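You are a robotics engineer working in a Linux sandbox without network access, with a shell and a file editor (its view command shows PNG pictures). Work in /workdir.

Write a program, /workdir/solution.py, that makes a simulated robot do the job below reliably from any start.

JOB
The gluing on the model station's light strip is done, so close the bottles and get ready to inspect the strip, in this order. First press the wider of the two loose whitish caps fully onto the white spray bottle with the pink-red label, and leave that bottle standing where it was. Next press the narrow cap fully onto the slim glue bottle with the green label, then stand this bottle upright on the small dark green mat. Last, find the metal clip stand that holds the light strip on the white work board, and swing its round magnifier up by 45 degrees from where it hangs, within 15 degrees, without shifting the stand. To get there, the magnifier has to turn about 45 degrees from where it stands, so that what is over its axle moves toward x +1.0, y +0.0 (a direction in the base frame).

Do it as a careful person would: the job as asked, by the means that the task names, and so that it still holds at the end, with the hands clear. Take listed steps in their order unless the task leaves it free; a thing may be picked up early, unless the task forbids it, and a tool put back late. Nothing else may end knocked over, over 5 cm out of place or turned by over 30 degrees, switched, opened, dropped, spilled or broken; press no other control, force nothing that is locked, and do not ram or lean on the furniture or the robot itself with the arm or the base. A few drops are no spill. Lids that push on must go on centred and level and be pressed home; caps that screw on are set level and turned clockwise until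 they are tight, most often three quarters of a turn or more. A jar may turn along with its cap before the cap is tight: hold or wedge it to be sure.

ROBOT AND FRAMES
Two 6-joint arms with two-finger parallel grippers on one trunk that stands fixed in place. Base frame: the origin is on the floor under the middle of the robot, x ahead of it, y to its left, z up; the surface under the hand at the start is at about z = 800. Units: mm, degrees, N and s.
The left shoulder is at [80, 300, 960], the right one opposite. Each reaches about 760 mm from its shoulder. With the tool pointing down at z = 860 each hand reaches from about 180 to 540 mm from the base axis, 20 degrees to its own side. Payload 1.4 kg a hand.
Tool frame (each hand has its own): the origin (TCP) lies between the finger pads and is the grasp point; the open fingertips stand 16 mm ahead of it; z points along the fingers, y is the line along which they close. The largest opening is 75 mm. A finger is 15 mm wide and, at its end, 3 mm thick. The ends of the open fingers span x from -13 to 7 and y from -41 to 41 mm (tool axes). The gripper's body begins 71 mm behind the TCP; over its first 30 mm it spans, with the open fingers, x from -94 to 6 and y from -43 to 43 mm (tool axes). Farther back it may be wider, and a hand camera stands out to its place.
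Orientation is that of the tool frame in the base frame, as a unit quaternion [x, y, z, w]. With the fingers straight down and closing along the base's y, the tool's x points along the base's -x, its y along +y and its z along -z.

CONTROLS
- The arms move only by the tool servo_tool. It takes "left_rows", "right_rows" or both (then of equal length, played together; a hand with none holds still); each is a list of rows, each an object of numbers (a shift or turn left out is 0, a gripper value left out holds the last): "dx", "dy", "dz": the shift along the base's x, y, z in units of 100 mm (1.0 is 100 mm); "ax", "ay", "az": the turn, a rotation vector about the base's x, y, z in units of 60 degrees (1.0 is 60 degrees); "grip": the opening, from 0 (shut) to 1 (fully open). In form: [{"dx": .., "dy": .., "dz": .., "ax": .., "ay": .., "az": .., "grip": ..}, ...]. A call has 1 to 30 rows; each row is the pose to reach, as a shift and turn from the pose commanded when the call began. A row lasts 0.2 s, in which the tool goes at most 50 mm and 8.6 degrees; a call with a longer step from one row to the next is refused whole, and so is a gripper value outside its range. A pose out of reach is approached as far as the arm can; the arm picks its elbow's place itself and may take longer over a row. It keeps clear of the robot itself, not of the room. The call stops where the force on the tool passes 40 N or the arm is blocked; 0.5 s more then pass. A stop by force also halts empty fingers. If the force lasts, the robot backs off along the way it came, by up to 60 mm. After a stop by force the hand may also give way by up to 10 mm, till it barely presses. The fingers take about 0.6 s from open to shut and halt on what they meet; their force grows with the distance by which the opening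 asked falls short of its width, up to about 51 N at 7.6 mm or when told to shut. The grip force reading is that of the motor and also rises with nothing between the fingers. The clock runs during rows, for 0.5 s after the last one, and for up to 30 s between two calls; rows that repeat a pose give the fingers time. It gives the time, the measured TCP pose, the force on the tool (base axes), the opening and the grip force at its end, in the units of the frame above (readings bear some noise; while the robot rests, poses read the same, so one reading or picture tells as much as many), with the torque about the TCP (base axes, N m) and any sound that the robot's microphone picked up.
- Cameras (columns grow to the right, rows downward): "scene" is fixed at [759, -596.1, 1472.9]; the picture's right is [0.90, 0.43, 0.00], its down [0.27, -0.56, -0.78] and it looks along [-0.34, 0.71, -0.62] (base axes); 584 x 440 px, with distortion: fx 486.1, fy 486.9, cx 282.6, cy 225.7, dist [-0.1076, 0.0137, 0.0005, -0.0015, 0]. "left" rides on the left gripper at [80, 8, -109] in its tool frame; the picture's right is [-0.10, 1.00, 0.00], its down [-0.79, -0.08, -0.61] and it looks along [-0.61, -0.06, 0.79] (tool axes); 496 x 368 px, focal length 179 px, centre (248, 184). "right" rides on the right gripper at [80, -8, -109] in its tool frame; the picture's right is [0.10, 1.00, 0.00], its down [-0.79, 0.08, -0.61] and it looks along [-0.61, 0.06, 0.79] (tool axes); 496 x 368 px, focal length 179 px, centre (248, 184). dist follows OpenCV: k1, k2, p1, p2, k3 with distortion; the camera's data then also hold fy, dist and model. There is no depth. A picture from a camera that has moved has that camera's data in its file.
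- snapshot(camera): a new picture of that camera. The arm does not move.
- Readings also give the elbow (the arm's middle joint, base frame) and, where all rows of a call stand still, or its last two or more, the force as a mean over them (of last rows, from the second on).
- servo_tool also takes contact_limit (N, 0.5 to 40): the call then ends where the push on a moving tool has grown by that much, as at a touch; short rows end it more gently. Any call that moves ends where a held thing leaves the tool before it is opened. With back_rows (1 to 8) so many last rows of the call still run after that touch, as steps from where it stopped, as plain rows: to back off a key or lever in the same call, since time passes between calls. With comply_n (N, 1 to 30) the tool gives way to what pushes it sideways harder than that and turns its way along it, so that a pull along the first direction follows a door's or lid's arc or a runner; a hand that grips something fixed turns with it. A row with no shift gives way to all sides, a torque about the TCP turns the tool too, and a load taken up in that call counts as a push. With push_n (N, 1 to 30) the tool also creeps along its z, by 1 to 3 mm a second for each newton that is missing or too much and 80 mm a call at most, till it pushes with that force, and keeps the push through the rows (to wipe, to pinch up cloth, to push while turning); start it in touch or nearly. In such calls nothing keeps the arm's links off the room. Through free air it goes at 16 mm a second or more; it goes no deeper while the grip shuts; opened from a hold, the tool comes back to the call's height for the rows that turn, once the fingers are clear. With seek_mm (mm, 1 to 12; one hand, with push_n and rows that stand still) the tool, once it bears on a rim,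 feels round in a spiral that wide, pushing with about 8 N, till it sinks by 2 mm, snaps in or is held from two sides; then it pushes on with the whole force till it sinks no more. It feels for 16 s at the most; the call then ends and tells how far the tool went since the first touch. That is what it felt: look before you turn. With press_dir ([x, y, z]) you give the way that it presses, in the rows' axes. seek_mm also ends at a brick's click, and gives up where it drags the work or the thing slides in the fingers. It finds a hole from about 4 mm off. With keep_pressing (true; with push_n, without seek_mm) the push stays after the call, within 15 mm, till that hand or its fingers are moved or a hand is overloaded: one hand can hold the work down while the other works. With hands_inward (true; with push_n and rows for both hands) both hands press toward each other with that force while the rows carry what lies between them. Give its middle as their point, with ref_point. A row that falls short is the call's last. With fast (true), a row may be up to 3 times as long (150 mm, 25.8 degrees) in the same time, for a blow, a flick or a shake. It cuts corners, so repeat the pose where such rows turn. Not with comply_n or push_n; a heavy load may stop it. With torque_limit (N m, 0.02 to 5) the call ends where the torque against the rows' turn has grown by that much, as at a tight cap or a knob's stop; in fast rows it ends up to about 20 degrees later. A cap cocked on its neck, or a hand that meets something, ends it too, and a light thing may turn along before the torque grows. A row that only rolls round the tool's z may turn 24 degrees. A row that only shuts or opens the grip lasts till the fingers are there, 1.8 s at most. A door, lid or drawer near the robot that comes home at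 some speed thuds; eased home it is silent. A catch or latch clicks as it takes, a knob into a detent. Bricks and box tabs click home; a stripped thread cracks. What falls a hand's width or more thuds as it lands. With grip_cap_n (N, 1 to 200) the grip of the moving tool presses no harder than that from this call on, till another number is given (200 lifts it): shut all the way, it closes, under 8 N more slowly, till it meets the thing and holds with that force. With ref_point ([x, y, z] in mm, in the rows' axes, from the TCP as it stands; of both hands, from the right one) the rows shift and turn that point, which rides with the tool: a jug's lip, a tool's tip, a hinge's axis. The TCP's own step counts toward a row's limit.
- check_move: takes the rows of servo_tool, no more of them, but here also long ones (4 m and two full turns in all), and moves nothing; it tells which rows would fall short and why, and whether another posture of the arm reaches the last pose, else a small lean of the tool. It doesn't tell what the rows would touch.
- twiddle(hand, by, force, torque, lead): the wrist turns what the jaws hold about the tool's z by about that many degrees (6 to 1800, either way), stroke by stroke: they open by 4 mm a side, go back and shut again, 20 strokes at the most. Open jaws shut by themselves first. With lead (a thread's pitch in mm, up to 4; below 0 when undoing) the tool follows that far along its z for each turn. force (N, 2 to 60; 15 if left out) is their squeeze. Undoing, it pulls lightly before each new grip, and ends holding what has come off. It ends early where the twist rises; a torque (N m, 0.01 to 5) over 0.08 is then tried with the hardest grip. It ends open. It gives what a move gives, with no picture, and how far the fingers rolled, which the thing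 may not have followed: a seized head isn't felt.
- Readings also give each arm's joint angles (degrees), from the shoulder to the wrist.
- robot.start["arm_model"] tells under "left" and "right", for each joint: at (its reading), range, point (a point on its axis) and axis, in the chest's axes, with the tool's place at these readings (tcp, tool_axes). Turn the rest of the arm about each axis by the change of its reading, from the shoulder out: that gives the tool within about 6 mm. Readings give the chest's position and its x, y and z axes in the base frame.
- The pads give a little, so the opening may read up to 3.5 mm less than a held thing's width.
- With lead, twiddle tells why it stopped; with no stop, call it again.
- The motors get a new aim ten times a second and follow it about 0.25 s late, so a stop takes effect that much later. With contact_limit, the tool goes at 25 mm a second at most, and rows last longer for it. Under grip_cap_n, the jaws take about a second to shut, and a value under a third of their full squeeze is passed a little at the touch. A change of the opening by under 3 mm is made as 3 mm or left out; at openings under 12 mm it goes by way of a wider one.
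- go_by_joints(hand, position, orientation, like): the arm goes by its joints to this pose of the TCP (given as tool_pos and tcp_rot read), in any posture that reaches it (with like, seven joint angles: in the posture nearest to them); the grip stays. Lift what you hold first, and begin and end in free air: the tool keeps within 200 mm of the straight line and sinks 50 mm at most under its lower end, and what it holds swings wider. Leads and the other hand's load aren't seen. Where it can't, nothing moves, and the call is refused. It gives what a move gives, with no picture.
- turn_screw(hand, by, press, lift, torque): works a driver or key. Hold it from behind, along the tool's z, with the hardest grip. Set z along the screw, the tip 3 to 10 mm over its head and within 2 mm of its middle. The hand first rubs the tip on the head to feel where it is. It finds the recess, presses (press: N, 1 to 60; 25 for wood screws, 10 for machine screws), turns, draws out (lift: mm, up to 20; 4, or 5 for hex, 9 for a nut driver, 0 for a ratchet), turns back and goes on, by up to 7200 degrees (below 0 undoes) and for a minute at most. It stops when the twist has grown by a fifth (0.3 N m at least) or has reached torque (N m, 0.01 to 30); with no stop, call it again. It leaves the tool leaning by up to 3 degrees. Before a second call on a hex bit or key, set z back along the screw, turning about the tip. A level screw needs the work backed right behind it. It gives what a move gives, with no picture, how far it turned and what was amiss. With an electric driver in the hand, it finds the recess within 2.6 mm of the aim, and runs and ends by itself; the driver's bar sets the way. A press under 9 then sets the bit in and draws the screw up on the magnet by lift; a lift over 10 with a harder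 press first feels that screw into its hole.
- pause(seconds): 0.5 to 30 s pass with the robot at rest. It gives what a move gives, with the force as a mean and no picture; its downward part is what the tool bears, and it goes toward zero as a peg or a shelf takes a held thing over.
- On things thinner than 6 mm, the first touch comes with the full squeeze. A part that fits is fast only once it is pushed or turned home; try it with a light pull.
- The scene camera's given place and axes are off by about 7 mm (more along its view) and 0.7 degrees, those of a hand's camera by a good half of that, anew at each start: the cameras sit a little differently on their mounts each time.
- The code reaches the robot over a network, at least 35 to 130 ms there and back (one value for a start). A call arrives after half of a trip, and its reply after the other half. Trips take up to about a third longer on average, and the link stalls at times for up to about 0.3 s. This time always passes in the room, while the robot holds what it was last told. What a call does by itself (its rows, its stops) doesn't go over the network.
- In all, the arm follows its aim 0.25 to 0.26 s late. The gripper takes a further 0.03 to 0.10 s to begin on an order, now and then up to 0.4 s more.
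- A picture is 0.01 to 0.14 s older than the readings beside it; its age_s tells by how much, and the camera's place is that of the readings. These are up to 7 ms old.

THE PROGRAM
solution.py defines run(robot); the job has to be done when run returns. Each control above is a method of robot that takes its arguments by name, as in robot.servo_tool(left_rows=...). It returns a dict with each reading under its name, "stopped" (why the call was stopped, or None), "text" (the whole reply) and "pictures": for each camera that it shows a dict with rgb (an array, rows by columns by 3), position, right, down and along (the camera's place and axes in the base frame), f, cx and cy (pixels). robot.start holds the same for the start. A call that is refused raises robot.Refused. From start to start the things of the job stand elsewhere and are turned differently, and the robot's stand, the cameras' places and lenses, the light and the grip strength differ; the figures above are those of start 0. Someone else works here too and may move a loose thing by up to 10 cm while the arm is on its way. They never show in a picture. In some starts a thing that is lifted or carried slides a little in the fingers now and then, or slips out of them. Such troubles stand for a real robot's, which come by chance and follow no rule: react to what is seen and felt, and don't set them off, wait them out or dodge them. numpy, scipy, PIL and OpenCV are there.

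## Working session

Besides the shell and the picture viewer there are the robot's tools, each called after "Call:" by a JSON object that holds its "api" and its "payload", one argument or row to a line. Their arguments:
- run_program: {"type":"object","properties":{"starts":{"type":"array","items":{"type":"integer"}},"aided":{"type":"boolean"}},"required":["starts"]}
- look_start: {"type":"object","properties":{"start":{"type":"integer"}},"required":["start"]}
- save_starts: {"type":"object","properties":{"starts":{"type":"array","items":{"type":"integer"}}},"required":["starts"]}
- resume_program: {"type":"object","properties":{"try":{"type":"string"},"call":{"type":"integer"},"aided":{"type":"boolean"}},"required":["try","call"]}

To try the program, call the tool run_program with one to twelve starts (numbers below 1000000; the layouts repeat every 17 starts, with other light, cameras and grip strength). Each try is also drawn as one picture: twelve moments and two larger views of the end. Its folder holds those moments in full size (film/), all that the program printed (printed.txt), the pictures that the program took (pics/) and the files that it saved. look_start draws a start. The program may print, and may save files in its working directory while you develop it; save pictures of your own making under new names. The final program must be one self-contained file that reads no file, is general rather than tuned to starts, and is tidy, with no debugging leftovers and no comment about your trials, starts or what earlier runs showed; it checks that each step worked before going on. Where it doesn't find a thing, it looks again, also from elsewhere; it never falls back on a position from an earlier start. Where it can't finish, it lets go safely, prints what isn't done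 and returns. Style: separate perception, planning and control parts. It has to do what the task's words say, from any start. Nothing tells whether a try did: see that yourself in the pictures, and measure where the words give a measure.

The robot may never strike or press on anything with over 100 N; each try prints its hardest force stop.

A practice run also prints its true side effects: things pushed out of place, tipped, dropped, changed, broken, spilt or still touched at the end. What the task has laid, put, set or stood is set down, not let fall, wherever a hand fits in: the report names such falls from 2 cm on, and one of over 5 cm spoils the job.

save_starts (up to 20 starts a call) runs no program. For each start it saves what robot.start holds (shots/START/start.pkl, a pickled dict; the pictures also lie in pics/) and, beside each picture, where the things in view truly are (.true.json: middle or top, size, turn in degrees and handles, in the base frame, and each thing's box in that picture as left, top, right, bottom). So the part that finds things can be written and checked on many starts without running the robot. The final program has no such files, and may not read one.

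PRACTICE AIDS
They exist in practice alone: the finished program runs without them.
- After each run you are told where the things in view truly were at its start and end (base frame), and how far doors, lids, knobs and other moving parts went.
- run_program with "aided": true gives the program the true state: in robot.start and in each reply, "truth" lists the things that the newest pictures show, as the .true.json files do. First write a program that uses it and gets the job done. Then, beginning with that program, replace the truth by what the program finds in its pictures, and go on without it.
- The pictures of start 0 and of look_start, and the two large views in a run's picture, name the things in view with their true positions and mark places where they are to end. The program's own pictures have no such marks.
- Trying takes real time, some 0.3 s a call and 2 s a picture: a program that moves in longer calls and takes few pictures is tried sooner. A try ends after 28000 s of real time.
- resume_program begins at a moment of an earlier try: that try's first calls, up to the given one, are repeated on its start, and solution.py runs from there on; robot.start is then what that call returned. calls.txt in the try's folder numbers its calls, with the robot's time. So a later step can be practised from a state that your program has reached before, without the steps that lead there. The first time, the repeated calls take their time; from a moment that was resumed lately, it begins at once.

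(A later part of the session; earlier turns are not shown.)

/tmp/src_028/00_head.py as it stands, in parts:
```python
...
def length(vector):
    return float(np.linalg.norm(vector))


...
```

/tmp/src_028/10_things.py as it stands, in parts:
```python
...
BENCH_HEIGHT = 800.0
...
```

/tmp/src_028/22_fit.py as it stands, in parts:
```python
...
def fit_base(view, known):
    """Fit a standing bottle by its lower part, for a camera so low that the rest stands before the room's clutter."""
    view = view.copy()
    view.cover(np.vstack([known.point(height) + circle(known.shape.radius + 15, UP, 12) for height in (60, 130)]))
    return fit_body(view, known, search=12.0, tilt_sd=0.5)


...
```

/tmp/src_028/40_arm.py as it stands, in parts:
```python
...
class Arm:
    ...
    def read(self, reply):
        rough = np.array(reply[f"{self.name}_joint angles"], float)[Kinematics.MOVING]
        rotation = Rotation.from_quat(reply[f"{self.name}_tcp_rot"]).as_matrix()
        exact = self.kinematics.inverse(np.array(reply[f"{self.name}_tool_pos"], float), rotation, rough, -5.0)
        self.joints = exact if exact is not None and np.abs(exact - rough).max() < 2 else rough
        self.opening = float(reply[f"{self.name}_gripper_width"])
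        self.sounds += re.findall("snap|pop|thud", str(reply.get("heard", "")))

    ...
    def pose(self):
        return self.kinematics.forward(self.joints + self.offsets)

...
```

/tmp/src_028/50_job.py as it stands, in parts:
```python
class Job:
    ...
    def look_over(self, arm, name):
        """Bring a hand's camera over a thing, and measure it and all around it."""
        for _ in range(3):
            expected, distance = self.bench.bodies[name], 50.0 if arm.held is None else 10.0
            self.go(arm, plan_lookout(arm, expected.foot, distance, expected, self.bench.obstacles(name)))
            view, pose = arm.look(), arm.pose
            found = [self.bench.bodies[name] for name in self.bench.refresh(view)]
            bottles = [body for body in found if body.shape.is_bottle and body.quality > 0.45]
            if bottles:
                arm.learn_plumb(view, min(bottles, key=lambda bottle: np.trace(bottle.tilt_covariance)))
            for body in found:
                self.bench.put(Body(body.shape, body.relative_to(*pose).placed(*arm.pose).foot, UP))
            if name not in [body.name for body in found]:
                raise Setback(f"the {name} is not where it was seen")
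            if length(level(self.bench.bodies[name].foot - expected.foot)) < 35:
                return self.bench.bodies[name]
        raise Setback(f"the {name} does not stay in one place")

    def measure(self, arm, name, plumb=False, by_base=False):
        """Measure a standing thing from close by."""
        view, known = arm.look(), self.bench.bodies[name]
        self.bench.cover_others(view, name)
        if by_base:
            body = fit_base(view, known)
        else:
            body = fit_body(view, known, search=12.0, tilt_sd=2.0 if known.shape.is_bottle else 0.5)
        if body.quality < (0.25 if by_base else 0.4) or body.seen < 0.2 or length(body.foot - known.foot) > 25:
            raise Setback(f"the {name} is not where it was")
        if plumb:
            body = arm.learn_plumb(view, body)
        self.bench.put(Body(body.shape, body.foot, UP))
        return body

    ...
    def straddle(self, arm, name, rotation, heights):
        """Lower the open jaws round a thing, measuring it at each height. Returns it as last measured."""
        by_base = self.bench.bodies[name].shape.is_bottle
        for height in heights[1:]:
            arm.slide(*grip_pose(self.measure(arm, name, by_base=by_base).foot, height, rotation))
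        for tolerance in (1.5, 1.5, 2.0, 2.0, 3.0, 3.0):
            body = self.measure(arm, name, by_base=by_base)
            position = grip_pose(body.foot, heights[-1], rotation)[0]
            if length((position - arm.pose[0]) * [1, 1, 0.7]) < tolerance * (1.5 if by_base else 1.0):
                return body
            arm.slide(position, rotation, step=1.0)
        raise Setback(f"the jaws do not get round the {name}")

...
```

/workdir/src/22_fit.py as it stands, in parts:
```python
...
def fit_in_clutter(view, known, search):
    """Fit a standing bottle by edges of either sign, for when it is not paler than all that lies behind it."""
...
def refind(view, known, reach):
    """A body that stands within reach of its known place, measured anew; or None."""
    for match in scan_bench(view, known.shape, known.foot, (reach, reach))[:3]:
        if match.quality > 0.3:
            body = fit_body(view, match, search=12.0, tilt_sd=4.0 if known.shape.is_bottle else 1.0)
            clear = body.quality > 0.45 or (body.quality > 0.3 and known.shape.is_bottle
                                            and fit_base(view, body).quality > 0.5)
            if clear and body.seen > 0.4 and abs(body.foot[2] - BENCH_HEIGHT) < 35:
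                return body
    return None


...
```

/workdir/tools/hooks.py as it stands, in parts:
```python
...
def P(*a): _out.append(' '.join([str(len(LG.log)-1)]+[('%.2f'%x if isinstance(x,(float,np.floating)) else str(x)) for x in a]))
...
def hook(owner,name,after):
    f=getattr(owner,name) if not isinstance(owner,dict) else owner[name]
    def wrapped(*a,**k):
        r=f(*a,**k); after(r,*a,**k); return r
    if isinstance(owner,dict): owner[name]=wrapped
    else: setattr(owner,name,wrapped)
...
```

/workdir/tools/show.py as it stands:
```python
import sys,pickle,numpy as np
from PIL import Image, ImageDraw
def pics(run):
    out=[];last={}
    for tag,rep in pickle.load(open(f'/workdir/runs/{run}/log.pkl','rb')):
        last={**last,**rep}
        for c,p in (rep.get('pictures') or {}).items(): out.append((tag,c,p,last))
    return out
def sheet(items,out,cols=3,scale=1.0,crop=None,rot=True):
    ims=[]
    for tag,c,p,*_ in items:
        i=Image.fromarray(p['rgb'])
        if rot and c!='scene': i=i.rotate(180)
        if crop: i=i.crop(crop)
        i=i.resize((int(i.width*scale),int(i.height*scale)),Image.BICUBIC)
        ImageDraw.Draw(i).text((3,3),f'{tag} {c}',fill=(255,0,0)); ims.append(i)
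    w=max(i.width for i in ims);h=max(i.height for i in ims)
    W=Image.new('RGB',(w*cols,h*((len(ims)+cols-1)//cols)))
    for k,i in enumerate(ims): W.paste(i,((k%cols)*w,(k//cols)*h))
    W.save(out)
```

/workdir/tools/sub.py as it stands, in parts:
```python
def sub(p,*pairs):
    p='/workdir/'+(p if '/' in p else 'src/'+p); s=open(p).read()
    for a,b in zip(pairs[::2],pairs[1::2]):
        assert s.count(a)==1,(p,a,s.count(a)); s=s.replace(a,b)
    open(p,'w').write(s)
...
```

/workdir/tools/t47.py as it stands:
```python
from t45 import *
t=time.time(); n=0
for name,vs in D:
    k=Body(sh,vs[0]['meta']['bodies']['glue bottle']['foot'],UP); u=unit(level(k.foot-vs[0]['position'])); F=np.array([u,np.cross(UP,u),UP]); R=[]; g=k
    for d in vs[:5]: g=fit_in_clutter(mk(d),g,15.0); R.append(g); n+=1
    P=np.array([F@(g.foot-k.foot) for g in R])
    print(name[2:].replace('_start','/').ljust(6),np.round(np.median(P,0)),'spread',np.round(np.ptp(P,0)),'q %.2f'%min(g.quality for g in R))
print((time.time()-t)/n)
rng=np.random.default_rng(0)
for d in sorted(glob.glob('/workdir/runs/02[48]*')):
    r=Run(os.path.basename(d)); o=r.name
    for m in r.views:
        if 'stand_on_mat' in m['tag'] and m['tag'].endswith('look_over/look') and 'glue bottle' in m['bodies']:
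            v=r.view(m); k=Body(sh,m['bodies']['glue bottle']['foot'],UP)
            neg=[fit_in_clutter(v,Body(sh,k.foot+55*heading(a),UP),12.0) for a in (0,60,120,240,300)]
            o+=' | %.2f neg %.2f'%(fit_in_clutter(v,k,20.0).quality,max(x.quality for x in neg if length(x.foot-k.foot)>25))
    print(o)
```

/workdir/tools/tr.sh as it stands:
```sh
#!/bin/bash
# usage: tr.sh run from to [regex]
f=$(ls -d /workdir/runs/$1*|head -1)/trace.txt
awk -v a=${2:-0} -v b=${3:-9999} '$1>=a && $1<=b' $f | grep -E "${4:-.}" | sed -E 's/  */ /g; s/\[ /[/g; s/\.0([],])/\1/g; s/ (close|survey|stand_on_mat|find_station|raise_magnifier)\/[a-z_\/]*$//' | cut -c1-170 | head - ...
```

```bash
cd /workdir && cat src/40_arm.py tools/hooks.py tools/build.sh; diff /tmp/src_028/22_fit.py src/22_fit.py; cat tools/t48.py
```

```text
# ======================================================================================================================
# Control
# ======================================================================================================================

class Arm:
    """One arm with its gripper and camera. Its poses are the readings, corrected by what its camera has shown."""

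    FRICTION_LAG = np.array([0.2, 0.55, 0.45, 0.38, 0.25, 0.2])  # how far each joint stays behind its aim
    STIFFNESS = np.radians([80.0, 80.0, 80.0, 10.0, 10.0, 10.0]) * 1000  # N mm for each degree

    def __init__(self, robot, name):
        start = robot.start
        self.robot, self.name = robot, name
        self.kinematics = Kinematics(start["arm_model"][name], start["chest position"], start["chest axes"])
        self.base = self.kinematics.points[0]
        self.side = np.sign(self.base[1])
        self.offsets, self.offset_covariance = np.zeros(6), np.eye(3) * 3.0 ** 2
        self.held = None  # the body between the jaws, in tool axes
        self.held_width = 0.0
        self.sounds, self.failed_poses = [], []
        self.read(start)
        self.aim, self.aim_known = self.joints, True
        self.entry = self.aim  # the aim with which the last travel ended
        view = View(start["pictures"][name])
        tcp, rotation = self.pose
        self.camera_position, self.camera_rotation = (view.position - tcp) @ rotation, rotation.T @ view.rotation
        self.camera_checked = False
        self.check_camera(view)

    def read(self, reply):
        rough = np.array(reply[f"{self.name}_joint angles"], float)[Kinematics.MOVING]
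        rotation = Rotation.from_quat(reply[f"{self.name}_tcp_rot"]).as_matrix()
        exact = self.kinematics.inverse(np.array(reply[f"{self.name}_tool_pos"], float), rotation, rough, -5.0)
        self.joints = exact if exact is not None and np.abs(exact - rough).max() < 2 else rough
        self.opening = float(reply[f"{self.name}_gripper_width"])
        self.sounds += re.findall("snap|pop|thud", str(reply.get("heard", "")))

    @property
    def pose(self):
        return self.kinematics.forward(self.joints + self.offsets)

    @property
    def load(self):
        """The held body in the base frame."""
        return self.held.placed(*self.pose)

    @property
    def eye(self):
        tcp, rotation = self.pose
        return tcp + rotation @ self.camera_position

    @property
    def load_lost(self):
        return self.held is not None and self.opening < self.held_width - 3.5

    def pose_for_load(self, foot, rotation):
        """The pose, turned about like this, in which the held body stands upright on that foot."""
        rotation = turn_onto(rotation @ self.held.axis, UP) @ rotation
        return foot - rotation @ self.held.foot, rotation

    def bearing(self, point):
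        return yaw_of(point - self.base)

    def spheres(self):
        """Spheres that hold the whole arm."""
        points = self.kinematics.chain(self.joints + self.offsets)[2]
        links = np.vstack([np.linspace(a, b, 9) for a, b in zip(points[:4], points[1:5])])
        hand = placed_spheres(hand_spheres(self.opening, self.held), [self.pose])
        return np.vstack([np.c_[links, np.full(len(links), 50.0)], hand + [0, 0, 0, 8]])

    def solve(self, position, rotation, seed=None, margin=3.0):
        """The joint readings at which the tool truly has this pose, or None."""
        seed = np.r_[-self.bearing(position), self.kinematics.zero[1:]] if seed is None else seed
        return self.kinematics.inverse(position, rotation, seed, margin, self.offsets)

    def trace(self, poses, margin=1.5):
        """The joint readings along a row of poses, or None if one is out of reach."""
        path = [self.joints]
        for pose in poses:
            path.append(self.solve(*pose, path[-1], margin))
            if path[-1] is None:
                return None
        return path[1:]

    def bend_for(self, joints, point, force):
        """How far ahead of these joints to aim so that the tool exerts this force at this point."""
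        _, _, points, axes = self.kinematics.chain(joints + self.offsets)
        return np.cross(axes, point - points) @ force / self.STIFFNESS

    def can_push(self, pose, force):
        joints = self.solve(*pose)
        if joints is None:
            return False
        aim = joints + self.bend_for(joints, pose[0], -force * UP)
        return bool(np.all((aim > self.kinematics.limits[:, 0] + 1) & (aim < self.kinematics.limits[:, 1] - 1)))

    def mount(self, view):
        view.position, view.rotation = self.eye, self.pose[1] @ self.camera_rotation

    def check_camera(self, view):
        """Find the camera's true place on the hand from its view of the open fingers."""
        error, quality = camera_mount_error(view, *self.pose, self.opening)
        if quality > 0.6:
            self.camera_position, self.camera_checked = self.camera_position + error, True
            self.mount(view)

    def look(self):
        """A new view from this hand's camera; if it holds something, also a check of where that sits in the jaws."""
        reply = self.robot.snapshot(camera=self.name)
        self.sounds += re.findall("snap|pop|thud", str(reply.get("heard", "")))
        view = View(reply["pictures"][self.name])
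        self.mount(view)
        if not self.camera_checked and self.opening > 60 and self.held is None:
            self.check_camera(view)
        cover_gripper(view, *self.pose, self.opening)
        if self.held is not None:
            self.check_load(view)
            view.cover_body(self.load)
        return view

    def check_load(self, view):
        """Make sure that the load is still there. Note where a cap sits when first seen, and whenever it has slid."""
        if self.load_lost:
            raise Setback(f"the {self.held.name} has slipped out of the jaws")
        local, held = view.copy(), self.held
        local.position, local.rotation = self.camera_position, self.camera_rotation
        found = None if held.shape.is_bottle else fit_held(local, held)
        if found is None:
            return
        shift, clear = found.middle - held.middle, found.quality > 0.7
        across_sight = length(np.cross(shift, unit(held.middle - self.camera_position)))
        if clear and not held.quality and across_sight < 1.0:
            self.held = Body(held.shape, held.foot + shift, held.axis, found.quality)
        elif across_sight >= 1.0 or clear and (length(shift) > 4.5 or angle_between(found.axis, held.axis) > 8):
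            self.held = found

    def learn_plumb(self, view, bottle, doubt=0.3):
        """Correct the wrist's offsets, and the view, so that a standing bottle is upright. Returns that bottle."""
        seen = bottle.relative_to(*self.pose)
        axes = self.kinematics.chain(self.joints + self.offsets)[3][3:, :2].T
        spread = self.offset_covariance + np.eye(3) * 0.2 ** 2
        noise = 2 * bottle.tilt_covariance + np.eye(2) * doubt ** 2
        gain = spread @ axes.T @ np.linalg.inv(axes @ spread @ axes.T + noise)
        self.offsets[3:] += gain @ np.degrees(np.cross(bottle.axis, UP))[:2]
        self.offset_covariance = spread - gain @ axes @ spread
        self.mount(view)
        return seen.placed(*self.pose)

    def play(self, aims, opening=None, **options):
        """Run through joint aims, a row each unless they lie too far apart."""
        dense = [self.aim]
        for aim in aims:
            (p0, r0), (p1, r1) = self.kinematics.forward(dense[-1]), self.kinematics.forward(aim)
            count = 1 + int(max(length(p1 - p0) / 45, length(turn_of(r1 @ r0.T)) / 7.5))
            dense += list(np.linspace(dense[-1], aim, count + 1)[1:])
        for first in range(1, len(dense), 30):
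            origin, axes = self.kinematics.forward(self.aim)
            rows = []
            for aim in dense[first:first + 30]:
                position, rotation = self.kinematics.forward(aim)
                values = np.r_[(position - origin) / 100, turn_of(rotation @ axes.T) / 60]
                rows.append(dict(zip(("dx", "dy", "dz", "ax", "ay", "az"), values.tolist())))
                if opening is not None:
                    rows[-1]["grip"] = float(np.clip(opening / FULL_OPENING, 0, 1))
            try:
                reply = self.robot.servo_tool(**{f"{self.name}_rows": rows}, **options)
            except self.robot.Refused as refusal:
                raise Setback(f"a move was refused: {refusal}") from refusal
            self.read(reply)
            self.aim = aim
            if reply["stopped"]:
                self.aim, self.aim_known = self.joints, False
                raise Setback(f"the {self.name} arm was stopped: {reply['stopped']}")

    def follow(self, poses, loaded=False):
        """Take the tool through these poses, aiming each joint ahead by its friction lag, or by all it lags now."""
        path = self.trace(poses, margin=0.5)
        if path is None:
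            raise Setback(f"a pose is out of the {self.name} arm's reach")
        aims, lead = [], np.clip(self.aim - self.joints, -self.FRICTION_LAG, self.FRICTION_LAG)
        sag = np.clip(self.aim - self.joints - lead, -1.5, 1.5) if loaded else 0.0
        for before, joints in zip([self.joints] + path, path):
            lead = np.clip(lead + 6 * (joints - before), -self.FRICTION_LAG, self.FRICTION_LAG)
            aims.append(joints + lead + sag)
        self.play(aims)
        return lead

    def travel(self, goal, obstacles, step=28.0):
        """Go through free air to a pose, easing into it."""
        poses = plan_route(self, goal, obstacles, step)
        lead = self.follow(poses[:-1] + straight(([self.pose] + poses)[-2], goal, step / 3))
        if not self.aim_known:
            self.aim, self.aim_known = self.joints + lead, True
        self.entry = self.aim

    def back_out(self):
        """Go back to where the last travel ended."""
        self.play(list(np.linspace(self.aim, self.entry, 7)[1:]))

    def slide(self, position, rotation=None, step=4.0):
        """Go slowly and straight to a pose close by."""
        start = self.pose
        self.follow(straight(start, (position, start[1] if rotation is None else rotation), step))

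    def push(self, pose, lead, force):
        """Aim so that the held body is pressed down with this force while the tool has this pose."""
        joints = self.solve(*pose, self.joints, 0.5)
        if joints is None:
            raise Setback(f"the {self.name} arm cannot press there")
        aim = joints + lead + self.bend_for(joints, self.held.placed(*pose).foot, -force * UP)
        count = 1 + int(length(self.kinematics.forward(aim)[0] - self.kinematics.forward(self.aim)[0]) / 8)
        self.play(list(np.linspace(self.aim, aim, count + 1)[1:]) + [aim] * 3)

    def open_to(self, opening):
        self.held = None
        self.play([self.aim] * 2, opening)

    def shut(self, force):
        self.play([self.aim] * 2, 0.0, grip_cap_n=force)


# ---------------- DEV hooks
import pickle, traceback, time as _time, sys as _sys
np.set_printoptions(precision=1,suppress=True,linewidth=220)
TN={'spray bottle':'glue activator bottle','glue bottle':'instant glue bottle','wide cap':'spray cap','narrow cap':'glue cap'}
class Logger:
    def __init__(s,robot):
        s._r=robot; s.start=robot.start; s.Refused=robot.Refused; s.log=[('start',robot.start)]; s.T={}; s.args=[None]; s.views=[]; s.ev=[]; s._t(robot.start); s.fresh=set()
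    def _t(s,rep):
        if rep.get('truth') is not None: s.fresh={t['name'] for t in rep['truth']}
        for t in rep.get('truth') or []: s.T[t['name']]=t
    def __getattr__(s,n):
        f=getattr(s._r,n)
        def call(**kw):
            st=[fr.name for fr in traceback.extract_stack()[:-1] if fr.name not in('<lambda>','wrapped','call','play','follow')]
            tag='/'.join(st[st.index('do')+1:]) if 'do' in st else ''
            tag=tag.replace('attempt/','')
            rep=f(**kw); s._t(rep); s.log.append((f'{len(s.log)} {tag}',rep)); s.args.append((n,kw))
            if rep.get('heard') or rep.get('stopped'): P('  !!',tag,'heard',rep.get('heard'),'stopped',rep.get('stopped'))
            return rep
        return call
    def true(s,n):
        t=s.T.get(TN.get(n,n))
        if t is None: return np.full(3,np.nan)
        return np.array([*t['centre'][:2],t['foot_top_z'][0]],float) if 'foot_top_z' in t else np.array(t['centre'])
    def save(s): pickle.dump(s.log,open('log.pkl','wb')); pickle.dump(s.args,open('args.pkl','wb')); pickle.dump(s.views,open('views.pkl','wb')); pickle.dump(s.ev,open('ev.pkl','wb'))
LG=None
_out=[]
def P(*a): _out.append(' '.join([str(len(LG.log)-1)]+[('%.2f'%x if isinstance(x,(float,np.floating)) else str(x)) for x in a]))
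_print=print
def print(*a): P('PRINT',*a); _print(len(LG.log)-1,*a)
def hook(owner,name,after):
    f=getattr(owner,name) if not isinstance(owner,dict) else owner[name]
    def wrapped(*a,**k):
        r=f(*a,**k); after(r,*a,**k); return r
    if isinstance(owner,dict): owner[name]=wrapped
    else: setattr(owner,name,wrapped)
def B(b): return None if b is None else dict(name=b.name,foot=b.foot,axis=b.axis,q=b.quality,seen=b.seen,h=b.shape.height)
def tstate(n):
    t=LG.T.get(TN.get(n,n),{}); return (t.get('centre'),t.get('tilt'))
def _look(v,a):
    LG.views.append(dict(call=len(LG.log)-1,tag=LG.log[-1][0],arm=a.name,position=v.position,rotation=v.rotation,pose=a.pose,opening=a.opening,held=B(a.held),hidden=np.packbits(v.hidden),T=dict(LG.T),bodies={k:B(b) for k,b in JOB.bench.bodies.items()},joints=a.joints,offsets=a.offsets.copy()))
hook(Arm,'look',_look)
hook(Job,'scene_view',lambda v,j:LG.views.append(dict(call=len(LG.log)-1,tag=LG.log[-1][0],arm='scene',position=v.position,rotation=v.rotation,hidden=np.packbits(v.hidden),T=dict(LG.T))))
hook(Arm,'learn_plumb',lambda r,a,v,b,**k:P('   plumb',a.name,b.name,'tilt',np.degrees(b.axis[:2]),'off',a.offsets[3:]))
def _fit(r,v,g,*a,**k):
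    if length(g.foot)<200: return P('   inhand',r.name,'moved',r.middle-g.middle,'turn %.0f q %.2f'%(angle_between(r.axis,g.axis),r.quality))
    P('   fit',r.name,r.foot,'err',r.foot-LG.true(r.name),'moved',r.foot-g.foot,'tilt %.1f q %.2f seen %.2f'%(r.tilt,r.quality,r.seen),'d %.0f'%v.depth(r.middle),LG.log[-1][0].split(' ')[-1])
    LG.ev.append(('fit',len(LG.log)-1,B(r),k))
hook(globals(),'fit_body',_fit)
hook(Bench,'locate_all',lambda r,b,v:[P('located',n,x.foot,'err',x.foot-LG.true(n),'support',x.quality) for n,x in b.bodies.items()]+[P('missing',r)])
hook(globals(),'find_mat',lambda r,v,*a,**k:P('mat',r and (round(float(r.score),2),r.middle,r.middle-LG.true('small craft mat'),yaw_of(r.across))))
hook(globals(),'fit_ring',lambda r,v,g,s:P('   ring',r[0].middle,'err',r[0].middle-LG.true('magnifier'),'score',r[1]))
hook(globals(),'find_magnifier',lambda r,*a:P('found ring err',r[0].middle-LG.true('magnifier'),'score',r[1]))
hook(globals(),'measure_swing',lambda r,v,h:P('swing',r[0].angle,r[1],'true',LG.T['magnifier']['now'] if 'magnifier' in LG.T else None))
hook(globals(),'measure_stand_shift',lambda r,*a:P('STAND',r[0],r[1],'true',np.array(LG.T['helping-hands stand']['centre'])-_follow.c if hasattr(_follow,'c') else None))
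hook(globals(),'plan_stroke',lambda r,a,p,ring,goal,*d:d and P('STROKE',ring.angle,goal,'to',r[-1][0] if r else None,'drag',d[0],'slack',a.kinematics.slack(a.joints)))
hook(globals(),'plan_capping',lambda r,*a,**k:P('plan capping',r[0].name,r[1]))
hook(globals(),'plan_carry',lambda r,*a:P('plan carry',r[0],r[1] and r[1].name,r[2]))
def _push(r,a,pose,lead,f):
    n=a.held.name; b={'wide cap':'spray bottle','narrow cap':'glue bottle'}[n]; u=unit(level(pose[1][:,2])); F=np.array([u,np.cross(UP,u),UP])
    P('   push',f,'at',F@(a.load.foot-JOB.bench.bodies[b].point(98 if n=='wide cap' else 77)),'w',a.opening,'F',np.array(LG.log[-1][1].get(a.name+'_mean force',[0,0,0])),tstate(n),tstate(b))
hook(Arm,'push',_push)
def _meas(r,j,a,name,*x,**k):
    if a.held is not None and a.held.name in('wide cap','narrow cap') and LG.T:
        u=unit(level(a.pose[1][:,2])); F=np.array([u,np.cross(UP,u),UP]); H={'wide cap':28,'narrow cap':22.6}[a.held.name]
        c=np.array(LG.T[TN[a.held.name]]['centre']); b=np.array(LG.T[TN[name]]['centre'])*[1,1,0]+[0,0,800]
        e=F@((a.load.point(H/2)-r.foot)-(c-b)); P('ALIGN',a.held.name,'est-true',e,'est',F@(a.load.foot-r.point(r.shape.height)),'held',a.held.foot); LG.ev.append(('align',len(LG.log)-1,a.held.name,e,F,c-b))
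hook(Job,'measure',_meas)
hook(globals(),'ledge_error',lambda r,a,c,f:P('LEDGE',r,a.load.foot-f))
hook(Job,'lower_cap',lambda r,j,a,c,ro,ah:P('LOWER',c.cap.name,r))
hook(Job,'press',lambda r,j,a,c:P('PRESS',a.held.name,r,a.sounds,a.load.foot-c))
hook(Arm,'shut',lambda r,a,f:P('shut',a.name,'w',a.opening,'f',LG.log[-1][1][a.name+'_finger_force']))
def _slide(r,a,p,rot=None,**k):
    P('   slide',a.name,'miss',a.pose[0]-p,*((a.held.name,a.load.foot,'w',a.opening,tstate(a.held.name)) if a.held is not None else ()))
hook(Arm,'slide',_slide)
hook(Arm,'travel',lambda r,a,g,*x:P('go',a.name,g[0],'yaw %.0f pitch %.0f'%(yaw_of(g[1][:,2]),angle_between(g[1][:,2],-UP)),'miss',a.pose[0]-g[0],'rows',len(LG.args[-1][1][a.name+'_rows']),'t',LG.log[-1][1].get('time')))
def _follow(r,a,poses,**k):
    if 'swing' in LG.log[-1][0] and 'magnifier' in LG.T:
        s=LG.T.get('helping-hands stand',{}); c=np.array(s.get('centre',[0,0,0])); _follow.c=getattr(_follow,'c',c) if s else c
        P('   follow','miss',a.pose[0]-poses[-1][0],'w',a.opening,'ring',LG.T['magnifier']['now'],'stand',c-_follow.c,s.get('yaw'),s.get('tilt'),'pz',LG.T['magnifier']['pivot'][2]-881,'rot',turn_of(a.pose[1]@poses[-1][1].T))
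        if not s: del _follow.c
hook(Arm,'follow',_follow)
_f0=Arm.follow
def _f1(a,poses,**k):
    j0,a0=a.joints.copy(),a.aim.copy(); path=a.trace(poses,margin=0.5); r=_f0(a,poses,**k)
    LG.ev.append(('follow',len(LG.log)-1,LG.log[-1][0],a.name,j0,a0,np.array(path),a.aim.copy(),a.joints.copy(),a.held and a.held.name,r)); return r
Arm.follow=_f1
JOB=None
def run(robot):
    global LG,JOB
    LG=Logger(robot); t0=_time.process_time()
    try:
        JOB=Job(LG); JOB.do()
    except Exception:
        print(traceback.format_exc()[-1500:])
    finally:
        P('cpu',_time.process_time()-t0,'time',LG.log[-1][1].get('time'))
        LG.save(); open('trace.txt','w').write('\n'.join(_out)+'\n')
#!/bin/bash
cd /workdir
if [ "$1" = final ]; then cat src/*.py | grep -v '# DEV' > solution.py; else cat src/*.py tools/hooks.py $1 > solution.py; fi
python -c "import ast;ast.parse(open('/workdir/solution.py').read())" && wc -l solution.py
86,90c86,114
< def fit_base(view, known):
<     """Fit a standing bottle by its lower part, for a camera so low that the rest stands before the room's clutter."""
<     view = view.copy()
<     view.cover(np.vstack([known.point(height) + circle(known.shape.radius + 15, UP, 12) for height in (60, 130)]))
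<     return fit_body(view, known, search=12.0, tilt_sd=0.5)
---
> def line_field(view):
>     """At each pixel, the doubled direction across lines and edges of either sign, scaled by how distinct they are."""
>     tones = cv2.GaussianBlur(np.log(view.colour + 20), (0, 0), 0.6)
>     gx, gy = cv2.Sobel(tones, cv2.CV_32F, 1, 0) / 8, cv2.Sobel(tones, cv2.CV_32F, 0, 1) / 8
>     tensor = np.dstack([(gx * gx - gy * gy).mean(-1), (2 * gx * gy).mean(-1), (gx * gx + gy * gy).mean(-1)])
>     tensor = cv2.GaussianBlur(tensor, (0, 0), 1.0)
>     return tensor[..., :2] / (tensor[..., 2:] + 0.03 ** 2)
> 
> 
> def doubled(directions):
>     """Directions in the picture at twice their angle, so that opposite ones become the same."""
>     x, y = np.moveaxis(directions, -1, 0)
>     return np.stack([x * x - y * y, 2 * x * y], -1)
> 
> 
> def fit_in_clutter(view, known, search):
>     """Fit a standing bottle by edges of either sign, for when it is not paler than all that lies behind it."""
>     field, best, half = line_field(view), known, known.shape.height / 2
>     for leans, reach, fineness in (([0.0], search, 2), (span(3, 1.0), 3.0, 3)):
>         shifts, fits = search_grid(view, best.middle, fineness * reach) / fineness, []
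>         for lean in leans:
>             axis = turn(lean * unit(level(known.middle - view.position))) @ UP
>             body = Body(known.shape, best.middle - half * axis, axis)
>             points, normals = coarse_outline(view, body)
>             weights = 1 + 3 * np.abs(normals[:, 1:])  # its ends and shoulders tell its distance
>             shift, score = best_shift(view, field, points, -doubled(normals) * weights / weights.mean(), shifts)
>             fits.append(Body(known.shape, body.middle + shift - half * UP, UP, score, view.share_seen(body)))
>         best = max(fits, key=lambda fit: fit.quality)
>     return best
188,196d211
< def line_field(view):
<     """At each pixel, the doubled direction across lines and edges of either sign, scaled by how distinct they are."""
<     tones = cv2.GaussianBlur(np.log(view.colour + 20), (0, 0), 0.6)
<     gx, gy = cv2.Sobel(tones, cv2.CV_32F, 1, 0) / 8, cv2.Sobel(tones, cv2.CV_32F, 0, 1) / 8
<     tensor = np.dstack([(gx * gx - gy * gy).mean(-1), (2 * gx * gy).mean(-1), (gx * gx + gy * gy).mean(-1)])
<     tensor = cv2.GaussianBlur(tensor, (0, 0), 1.0)
<     return tensor[..., :2] / (tensor[..., 2:] + 0.03 ** 2)
< 
< 
203,204c218
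<         along = unit(np.roll(pixels, 1, 1) - np.roll(pixels, -1, 1))
<         across = np.stack([along[..., 1] ** 2 - along[..., 0] ** 2, -2 * along[..., 0] * along[..., 1]], -1)
---
>         across = -doubled(unit(np.roll(pixels, 1, 1) - np.roll(pixels, -1, 1)))
from t45 import *
ims=[];lab=[]
for name,vs in D:
    k=Body(sh,vs[0]['meta']['bodies']['glue bottle']['foot'],UP); u=unit(level(k.foot-vs[0]['position'])); F=np.array([u,np.cross(UP,u),UP]); R=[]; g=k
    for d in vs[:5]: g=fit_in_clutter(mk(d),g,15.0); R.append(g)
    P=np.array([F@(g.foot-k.foot) for g in R])
    if np.ptp(P[:,0])>=7.5:
        print(name,[(int(p[0]),int(p[2]),round(g.quality,2)) for p,g in zip(P,R)])
        for d,g in list(zip(vs,R))[:2]:
            v=mk(d); g.uv=v.project(sh.outline(g.foot,UP,v.position,2.5)[0]); g.w=np.ones(len(g.uv)); ims.append(draw(v,[g],size=340,pad=14)); lab.append(name[-3:])
grid(ims,'/workdir/view/a.png',labels=lab,width=1900)
```

```bash
cd /workdir && ls runs/028 && cat tools/tr.sh tools/t45.py tools/t47.py; for d in runs/028/*108* runs/028/*101*; do echo $d; grep -n -B8 -A3 "PRINT While" $d/trace.txt | cut -c1-220; done
```

```text
runs/028/*108*
runs/028/*101*ls: cannot access 'runs/028': No such file or directory
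grep: runs/028/*108*/trace.txt: No such file or directory
grep: runs/028/*101*/trace.txt: No such file or directory
```

```bash
cd /workdir && ls; ls runs | tail -25; cat tools/tr.sh tools/t45.py tools/t47.py
```

```text
align.pkl
old
pics
runs
shots
solution.py
src
start0
tools
view
024_start44
025_start20
025_start41
026_start20
026_start38
026_start41
026_start43
026_start46
026_start47
026_start48
026_start49
026_start53
026_start61
027_start32
027_start47
028_start100
028_start101
028_start102
028_start103
028_start104
028_start105
028_start106
028_start107
028_start108
028_start109
#!/bin/bash
# usage: tr.sh run from to [regex]
f=$(ls -d /workdir/runs/$1*|head -1)/trace.txt
awk -v a=${2:-0} -v b=${3:-9999} '$1>=a && $1<=b' $f | grep -E "${4:-.}" | sed -E 's/  */ /g; s/\[ /[/g; s/\.0([],])/\1/g; s/ (close|survey|stand_on_mat|find_station|raise_magnifier)\/[a-z_\/]*$//' | cut -c1-170 | head -${5:-90}
from dev import *
sh=GLUE.bottle.topped_by(GLUE.cap,GLUE.seat)
if not os.path.exists('/tmp/straddle.pkl'):
    D=[]
    for d in sorted(glob.glob('/workdir/runs/02[4678]*')):
        r=Run(os.path.basename(d)); last=-9
        for m in r.views:
            if 'carry/pick/straddle' in m['tag']:
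                if m['call']-last>3: D.append((r.name,[]))
                last=m['call']; D[-1][1].append(r.view(m).__dict__)
    pickle.dump(D,open('/tmp/straddle.pkl','wb'))
D=pickle.load(open('/tmp/straddle.pkl','rb'))
def mk(d): v=View.__new__(View); v.__dict__.update(d); return v
def variant(v,mix,c,top):
    v=v.copy(); col=cv2.GaussianBlur(v.colour,(0,0),0.6)
    ratio=100*np.clip(v.pale/(col[...,0]+c),-1,top)
    v.pale=((1-mix)*v.pale+mix*ratio).astype(np.float32); v.slope=edge_slope(v.pale); return v
if __name__=='__main__':
  for par in [(0,10,.5),(1,10,.5),(1,10,.4),(1,25,.35),(.7,10,.45),(1,10,.3)]:
    S=[];Q=[];bad=[];Z=[]
    for name,vs in D:
        k=Body(sh,vs[0]['meta']['bodies']['glue bottle']['foot'],UP)
        F=[fit_base(variant(mk(d),*par),k) for d in vs]; P=np.array([f.foot for f in F]); u=unit(level(k.foot-vs[0]['position']))
        s=np.ptp(P@u); S.append(s); Q.append(np.mean([f.quality for f in F])); Z.append((P[1:]-k.foot).mean(0)@np.c_[u,UP])
        if s>7: bad.append((name[2:].replace('_start','/'),round(s)))
    print(par,'spread med %.1f mean %.1f max %.1f q %.2f min %.2f'%(np.median(S),np.mean(S),max(S),np.mean(Q),min(Q)),'vs lookout',np.mean(Z,0),np.std(Z,0),bad)
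from t45 import *
t=time.time(); n=0
for name,vs in D:
    k=Body(sh,vs[0]['meta']['bodies']['glue bottle']['foot'],UP); u=unit(level(k.foot-vs[0]['position'])); F=np.array([u,np.cross(UP,u),UP]); R=[]; g=k
    for d in vs[:5]: g=fit_in_clutter(mk(d),g,15.0); R.append(g); n+=1
    P=np.array([F@(g.foot-k.foot) for g in R])
    print(name[2:].replace('_start','/').ljust(6),np.round(np.median(P,0)),'spread',np.round(np.ptp(P,0)),'q %.2f'%min(g.quality for g in R))
print((time.time()-t)/n)
rng=np.random.default_rng(0)
for d in sorted(glob.glob('/workdir/runs/02[48]*')):
    r=Run(os.path.basename(d)); o=r.name
    for m in r.views:
        if 'stand_on_mat' in m['tag'] and m['tag'].endswith('look_over/look') and 'glue bottle' in m['bodies']:
            v=r.view(m); k=Body(sh,m['bodies']['glue bottle']['foot'],UP)
            neg=[fit_in_clutter(v,Body(sh,k.foot+55*heading(a),UP),12.0) for a in (0,60,120,240,300)]
            o+=' | %.2f neg %.2f'%(fit_in_clutter(v,k,20.0).quality,max(x.quality for x in neg if length(x.foot-k.foot)>25))
    print(o)
```

```bash
cd /workdir && for d in runs/028_start108 runs/028_start101; do echo $d; grep -B7 -A2 "PRINT While" $d/trace.txt | sed -E 's/  */ /g' | cut -c1-170; done; cat tools/dev.py | head -60; python tools/t47.py | head -24
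```

```text
runs/028_start108
115 fit glue bottle [536.6 178.6 774.3] err [nan nan nan] moved [ 9.5 9.1 -17.7] tilt 5.2 q 0.46 seen 0.48 d 234 stand_on_mat/carry/look_over/look
115 fit glue bottle [527.1 169.5 792. ] err [nan nan nan] moved [ 3.3 5.1 -8. ] tilt 5.3 q 0.43 seen 1.00 d 218 stand_on_mat/carry/look_over/look
115 fit glue bottle [536.6 178.6 774.3] err [nan nan nan] moved [ 9.5 9.1 -17.7] tilt 5.2 q 0.46 seen 0.48 d 234 stand_on_mat/carry/look_over/look
115 fit glue bottle [530.2 172.8 792.5] err [nan nan nan] moved [-7.1 -5.3 -7.5] tilt 2.1 q 0.45 seen 1.00 d 219 stand_on_mat/carry/look_over/look
115 fit glue bottle [537.1 179.2 774.2] err [nan nan nan] moved [ 6.9 6.4 -18.4] tilt 1.9 q 0.46 seen 0.48 d 232 stand_on_mat/carry/look_over/look
115 fit glue bottle [526.9 169.3 792. ] err [nan nan nan] moved [16. 21. -8.] tilt 5.4 q 0.43 seen 1.00 d 217 stand_on_mat/carry/look_over/look
115 fit glue bottle [536.3 178.2 774.9] err [nan nan nan] moved [ 9.4 8.9 -17.1] tilt 5.4 q 0.45 seen 0.46 d 234 stand_on_mat/carry/look_over/look
115 PRINT While trying to stand the glue bottle on the mat: the glue bottle is not where it was seen.
116 go right [ 310. -400. 1000.] yaw -20 pitch 20 miss [-1.3 0. -2.1] rows 23 t 177.00
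119 go left [450. 230. 990.] yaw -45 pitch 30 miss [-0.3 0.2 -0.6] rows 12 t 181.50
runs/028_start101
113 fit glue bottle [544.8 212.3 796.2] err [nan nan nan] moved [ 4.9 3.4 -5.4] tilt 1.3 q 0.44 seen 0.61 d 144 stand_on_mat/carry/pick/straddle/measure/look
114 slide right miss [ 1.9 -0.7 4.4]
115 fit glue bottle [548.3 211.6 796.5] err [nan nan nan] moved [ 3.5 -0.7 0.3] tilt 1.0 q 0.40 seen 0.55 d 140 stand_on_mat/carry/pick/straddle/measure/look
116 slide right miss [-0.3 0.6 2.2]
117 fit glue bottle [544.1 205.5 798.7] err [nan nan nan] moved [-4.2 -6.1 2.2] tilt 1.0 q 0.47 seen 0.53 d 132 stand_on_mat/carry/pick/straddle/measure/look
118 slide right miss [-0.9 -1. -7.4]
119 fit glue bottle [548.4 214.6 799.5] err [nan nan nan] moved [4.3 9. 0.8] tilt 0.6 q 0.44 seen 0.55 d 151 stand_on_mat/carry/pick/straddle/measure/look
121 PRINT While trying to stand the glue bottle on the mat: a pose is out of the right arm's reach.
122 go right [ 310. -400. 1000.] yaw -20 pitch 20 miss [-1. 0.9 -2. ] rows 26 t 192.40
125 go left [450. 230. 990.] yaw -45 pitch 30 miss [-1.2 -0.6 0.2] rows 12 t 196.80
import sys,glob,pickle,json,os,time; sys.path.insert(0,'/workdir/tools')
for f in sorted(glob.glob('/workdir/src/*.py')): exec(compile(open(f).read(),f,'exec'))
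from show import pics, sheet
from PIL import Image
np.set_printoptions(precision=2,suppress=True,linewidth=200)
NAMES={'spray bottle':'glue activator bottle','glue bottle':'instant glue bottle','wide cap':'spray cap','narrow cap':'glue cap'}
def start(s): return pickle.load(open(f'/workdir/shots/{s}/start.pkl','rb'))
def truth(s):
    T={}
    for c in ['scene','left','right']:
        for t in json.load(open(f'/workdir/shots/{s}/pics/000_{c}.true.json'))['things']: T.setdefault(t['name'],t)
    return T
def draw(v,fits,pad=12,size=300,flip=True):
    uv=np.vstack([f.uv for f in fits]); H,W=v.colour.shape[:2]
    x0,y0=np.clip(uv.min(0)-pad,0,[W-10,H-10]).astype(int); x1,y1=np.clip(uv.max(0)+pad,10,[W,H]).astype(int)
    S=size/max(y1-y0,x1-x0)
    im=cv2.resize(np.clip(v.colour[y0:y1,x0:x1]*1.15,0,255).astype(np.uint8),None,fx=S,fy=S,interpolation=cv2.INTER_CUBIC)
    for f in fits:
        for p,w,s in zip(f.uv,f.w,v.sees(f.uv)):
            cv2.circle(im,tuple(np.round(((np.clip(p,-999,999)-[x0,y0]+.5)*S-.5)*16).astype(int).tolist()),12,(0,255,0) if w>0.3 else (0,0,255) if not s else (255,0,0),-1,cv2.LINE_AA,4)
    return np.ascontiguousarray(im[::-1,::-1] if flip and v.dist is None else im)
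def grid(ims,out,width=1900,labels=None):
    rows=[[]];x=0
    for k,i in enumerate(ims):
        i=np.ascontiguousarray(i)
        if labels: cv2.putText(i,str(labels[k]),(2,12),0,0.4,(255,255,255),1,cv2.LINE_AA)
        if x+i.shape[1]>width and rows[-1]: rows.append([]);x=0
        rows[-1].append(i);x+=i.shape[1]+3
    R=[]
    for r in rows:
        h=max(i.shape[0] for i in r); R.append(np.hstack([np.pad(i,((0,h-i.shape[0]+3),(0,3),(0,0))) for i in r]))
    w=max(r.shape[1] for r in R)
    Image.fromarray(np.vstack([np.pad(r,((0,0),(0,w-r.shape[1]),(0,0))) for r in R])).save(out)
class Run:
    """Replays the pictures of a logged run."""
    def __init__(s,run):
        d=glob.glob(f'/workdir/runs/{run}*')[0]; s.name=os.path.basename(d)
        s.log=pickle.load(open(d+'/log.pkl','rb')); s.views=pickle.load(open(d+'/views.pkl','rb'))
    def view(s,m):
        if isinstance(m,int): m=next(x for x in s.views if x['call']==m)
        v=View(s.log[m['call']][1]['pictures'][m['arm']]); v.position,v.rotation=m['position'],m['rotation']
        v.hidden=np.unpackbits(m['hidden'])[:v.hidden.size].reshape(v.hidden.shape); v.meta=m; return v
    def rgb(s,call):
        (c,p),=s.log[call][1]['pictures'].items(); return p['rgb'] if c=='scene' else np.ascontiguousarray(p['rgb'][::-1,::-1])
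    def sheet(s,calls,out='/workdir/view/a.png',scale=1.0,width=1900):
        grid([cv2.resize(s.rgb(c),None,fx=scale,fy=scale,interpolation=cv2.INTER_CUBIC) for c in calls],out,width,[s.log[c][0][:60] for c in calls])
def tfoot(m,name):
    t=m['T'].get(NAMES[name]); return None if t is None else np.array([*t['centre'][:2],t['foot_top_z'][0]])
4/20   [-4. -6.  7.] spread [3. 2. 2.] q 0.69
4/23   [-3. -7.  6.] spread [0. 1. 1.] q 0.62
4/24   [ 5. -4. -3.] spread [1. 3. 1.] q 0.60
4/27   [13. -1. -6.] spread [7. 1. 2.] q 0.60
4/33   [-4. -7.  4.] spread [1. 1. 1.] q 0.55
4/36   [ 0. -3.  6.] spread [3. 1. 0.] q 0.51
4/38   [4. 0. 8.] spread [4. 2. 2.] q 0.55
4/41   [ 3. -2. -3.] spread [1. 2. 1.] q 0.58
4/41   [ 5.  1. -7.] spread [6. 4. 2.] q 0.61
4/44   [ 0. -3. -4.] spread [2. 1. 0.] q 0.63
6/20   [-2. -6.  7.] spread [0. 3. 0.] q 0.70
6/38   [ 0.  3. 10.] spread [2. 4. 1.] q 0.57
6/41   [ 5. -2. -2.] spread [2. 3. 2.] q 0.60
6/43   [ 8. -3. -5.] spread [4. 3. 1.] q 0.60
6/46   [12. -1. -7.] spread [5. 1. 1.] q 0.61
6/47   [ 6. -2. -5.] spread [5. 2. 2.] q 0.59
6/48   [ 3.  1. -4.] spread [6. 4. 3.] q 0.57
6/49   [-3. -3.  8.] spread [2. 1. 0.] q 0.58
6/53   [-5. -4.  8.] spread [3. 1. 0.] q 0.58
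6/61   [ 2. -2. -5.] spread [5. 1. 1.] q 0.65
7/32   [-2. -3.  7.] spread [1. 1. 1.] q 0.61
7/47   [ 7. -4. -5.] spread [4. 2. 1.] q 0.58
8/100  [ 3. -1.  6.] spread [3. 4. 1.] q 0.54
8/101  [-4. -7.  4.] spread [3. 4. 1.] q 0.58
```

```bash
cd /workdir && cat > /tmp/e.py <<'EOF'
import sys; sys.path.insert(0,'/workdir/tools')
from sub import *
sub('22_fit.py','''            clear = body.quality > 0.45 or (body.quality > 0.3 and known.shape.is_bottle
                                            and fit_base(view, body).quality > 0.5)
            if clear and body.seen > 0.4 and abs(body.foot[2] - BENCH_HEIGHT) < 35:
''','''            least = 0.45
            if known.shape.is_bottle and 0.3 < body.quality <= least:
                body, least = fit_in_clutter(view, body, 12.0), 0.55
            if body.quality > least and body.seen > 0.4 and abs(body.foot[2] - BENCH_HEIGHT) < 35:
''')
sub('50_job.py','''if body.shape.is_bottle and body.quality > 0.45]''','''if body.shape.is_bottle and body.tilt_covariance is not None]''',
'''plumb=False, by_base=False):''','''plumb=False, in_clutter=False):''',
'''        if by_base:
            body = fit_base(view, known)
''','''        if in_clutter:
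            body = fit_in_clutter(view, known, 15.0)
''','''body.quality < (0.25 if by_base else 0.4) or''','''body.quality < 0.4 or''',
'''        by_base = self.bench.bodies[name].shape.is_bottle
''','''        is_bottle = self.bench.bodies[name].shape.is_bottle  # taken from the side, so seen against the room
        leeway = np.array([3.0, 1.5, 3.0]) if is_bottle else 1.0
''','''self.measure(arm, name, by_base=by_base).foot''','''self.measure(arm, name, in_clutter=is_bottle).foot''',
'''body = self.measure(arm, name, by_base=by_base)''','''body = self.measure(arm, name, in_clutter=is_bottle)''',
'''            if length((position - arm.pose[0]) * [1, 1, 0.7]) < tolerance * (1.5 if by_base else 1.0):''',
'''            if length((position - arm.pose[0]) * [1, 1, 0.7] @ rotation / leeway) < tolerance:''')
EOF
cat tools/sub.py; python /tmp/e.py; grep -n "by_base\|fit_base" src/* tools/hooks.py
cat >> /tmp/h.txt <<'EOF'
EOF
python - <<'EOF'
p='/workdir/tools/hooks.py'; s=open(p).read()
s=s.replace("hook(globals(),'fit_body',_fit)\n","hook(globals(),'fit_body',_fit)\nhook(globals(),'fit_in_clutter',lambda r,v,g,s:P('   clutter',r.name,r.foot,'moved',r.foot-g.foot,'q %.2f seen %.2f'%(r.quality,r.seen)))\n")
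open(p,'w').write(s)
EOF
bash tools/build.sh
```

```text
def sub(p,*pairs):
    p='/workdir/'+(p if '/' in p else 'src/'+p); s=open(p).read()
    for a,b in zip(pairs[::2],pairs[1::2]):
        assert s.count(a)==1,(p,a,s.count(a)); s=s.replace(a,b)
    open(p,'w').write(s)
def cut(p,a,b,new=''):
    p='/workdir/src/'+p; s=open(p).read(); i=s.index(a); j=s.index(b,i) if b else len(s); open(p,'w').write(s[:i]+new+s[j:])
1831 solution.py
```

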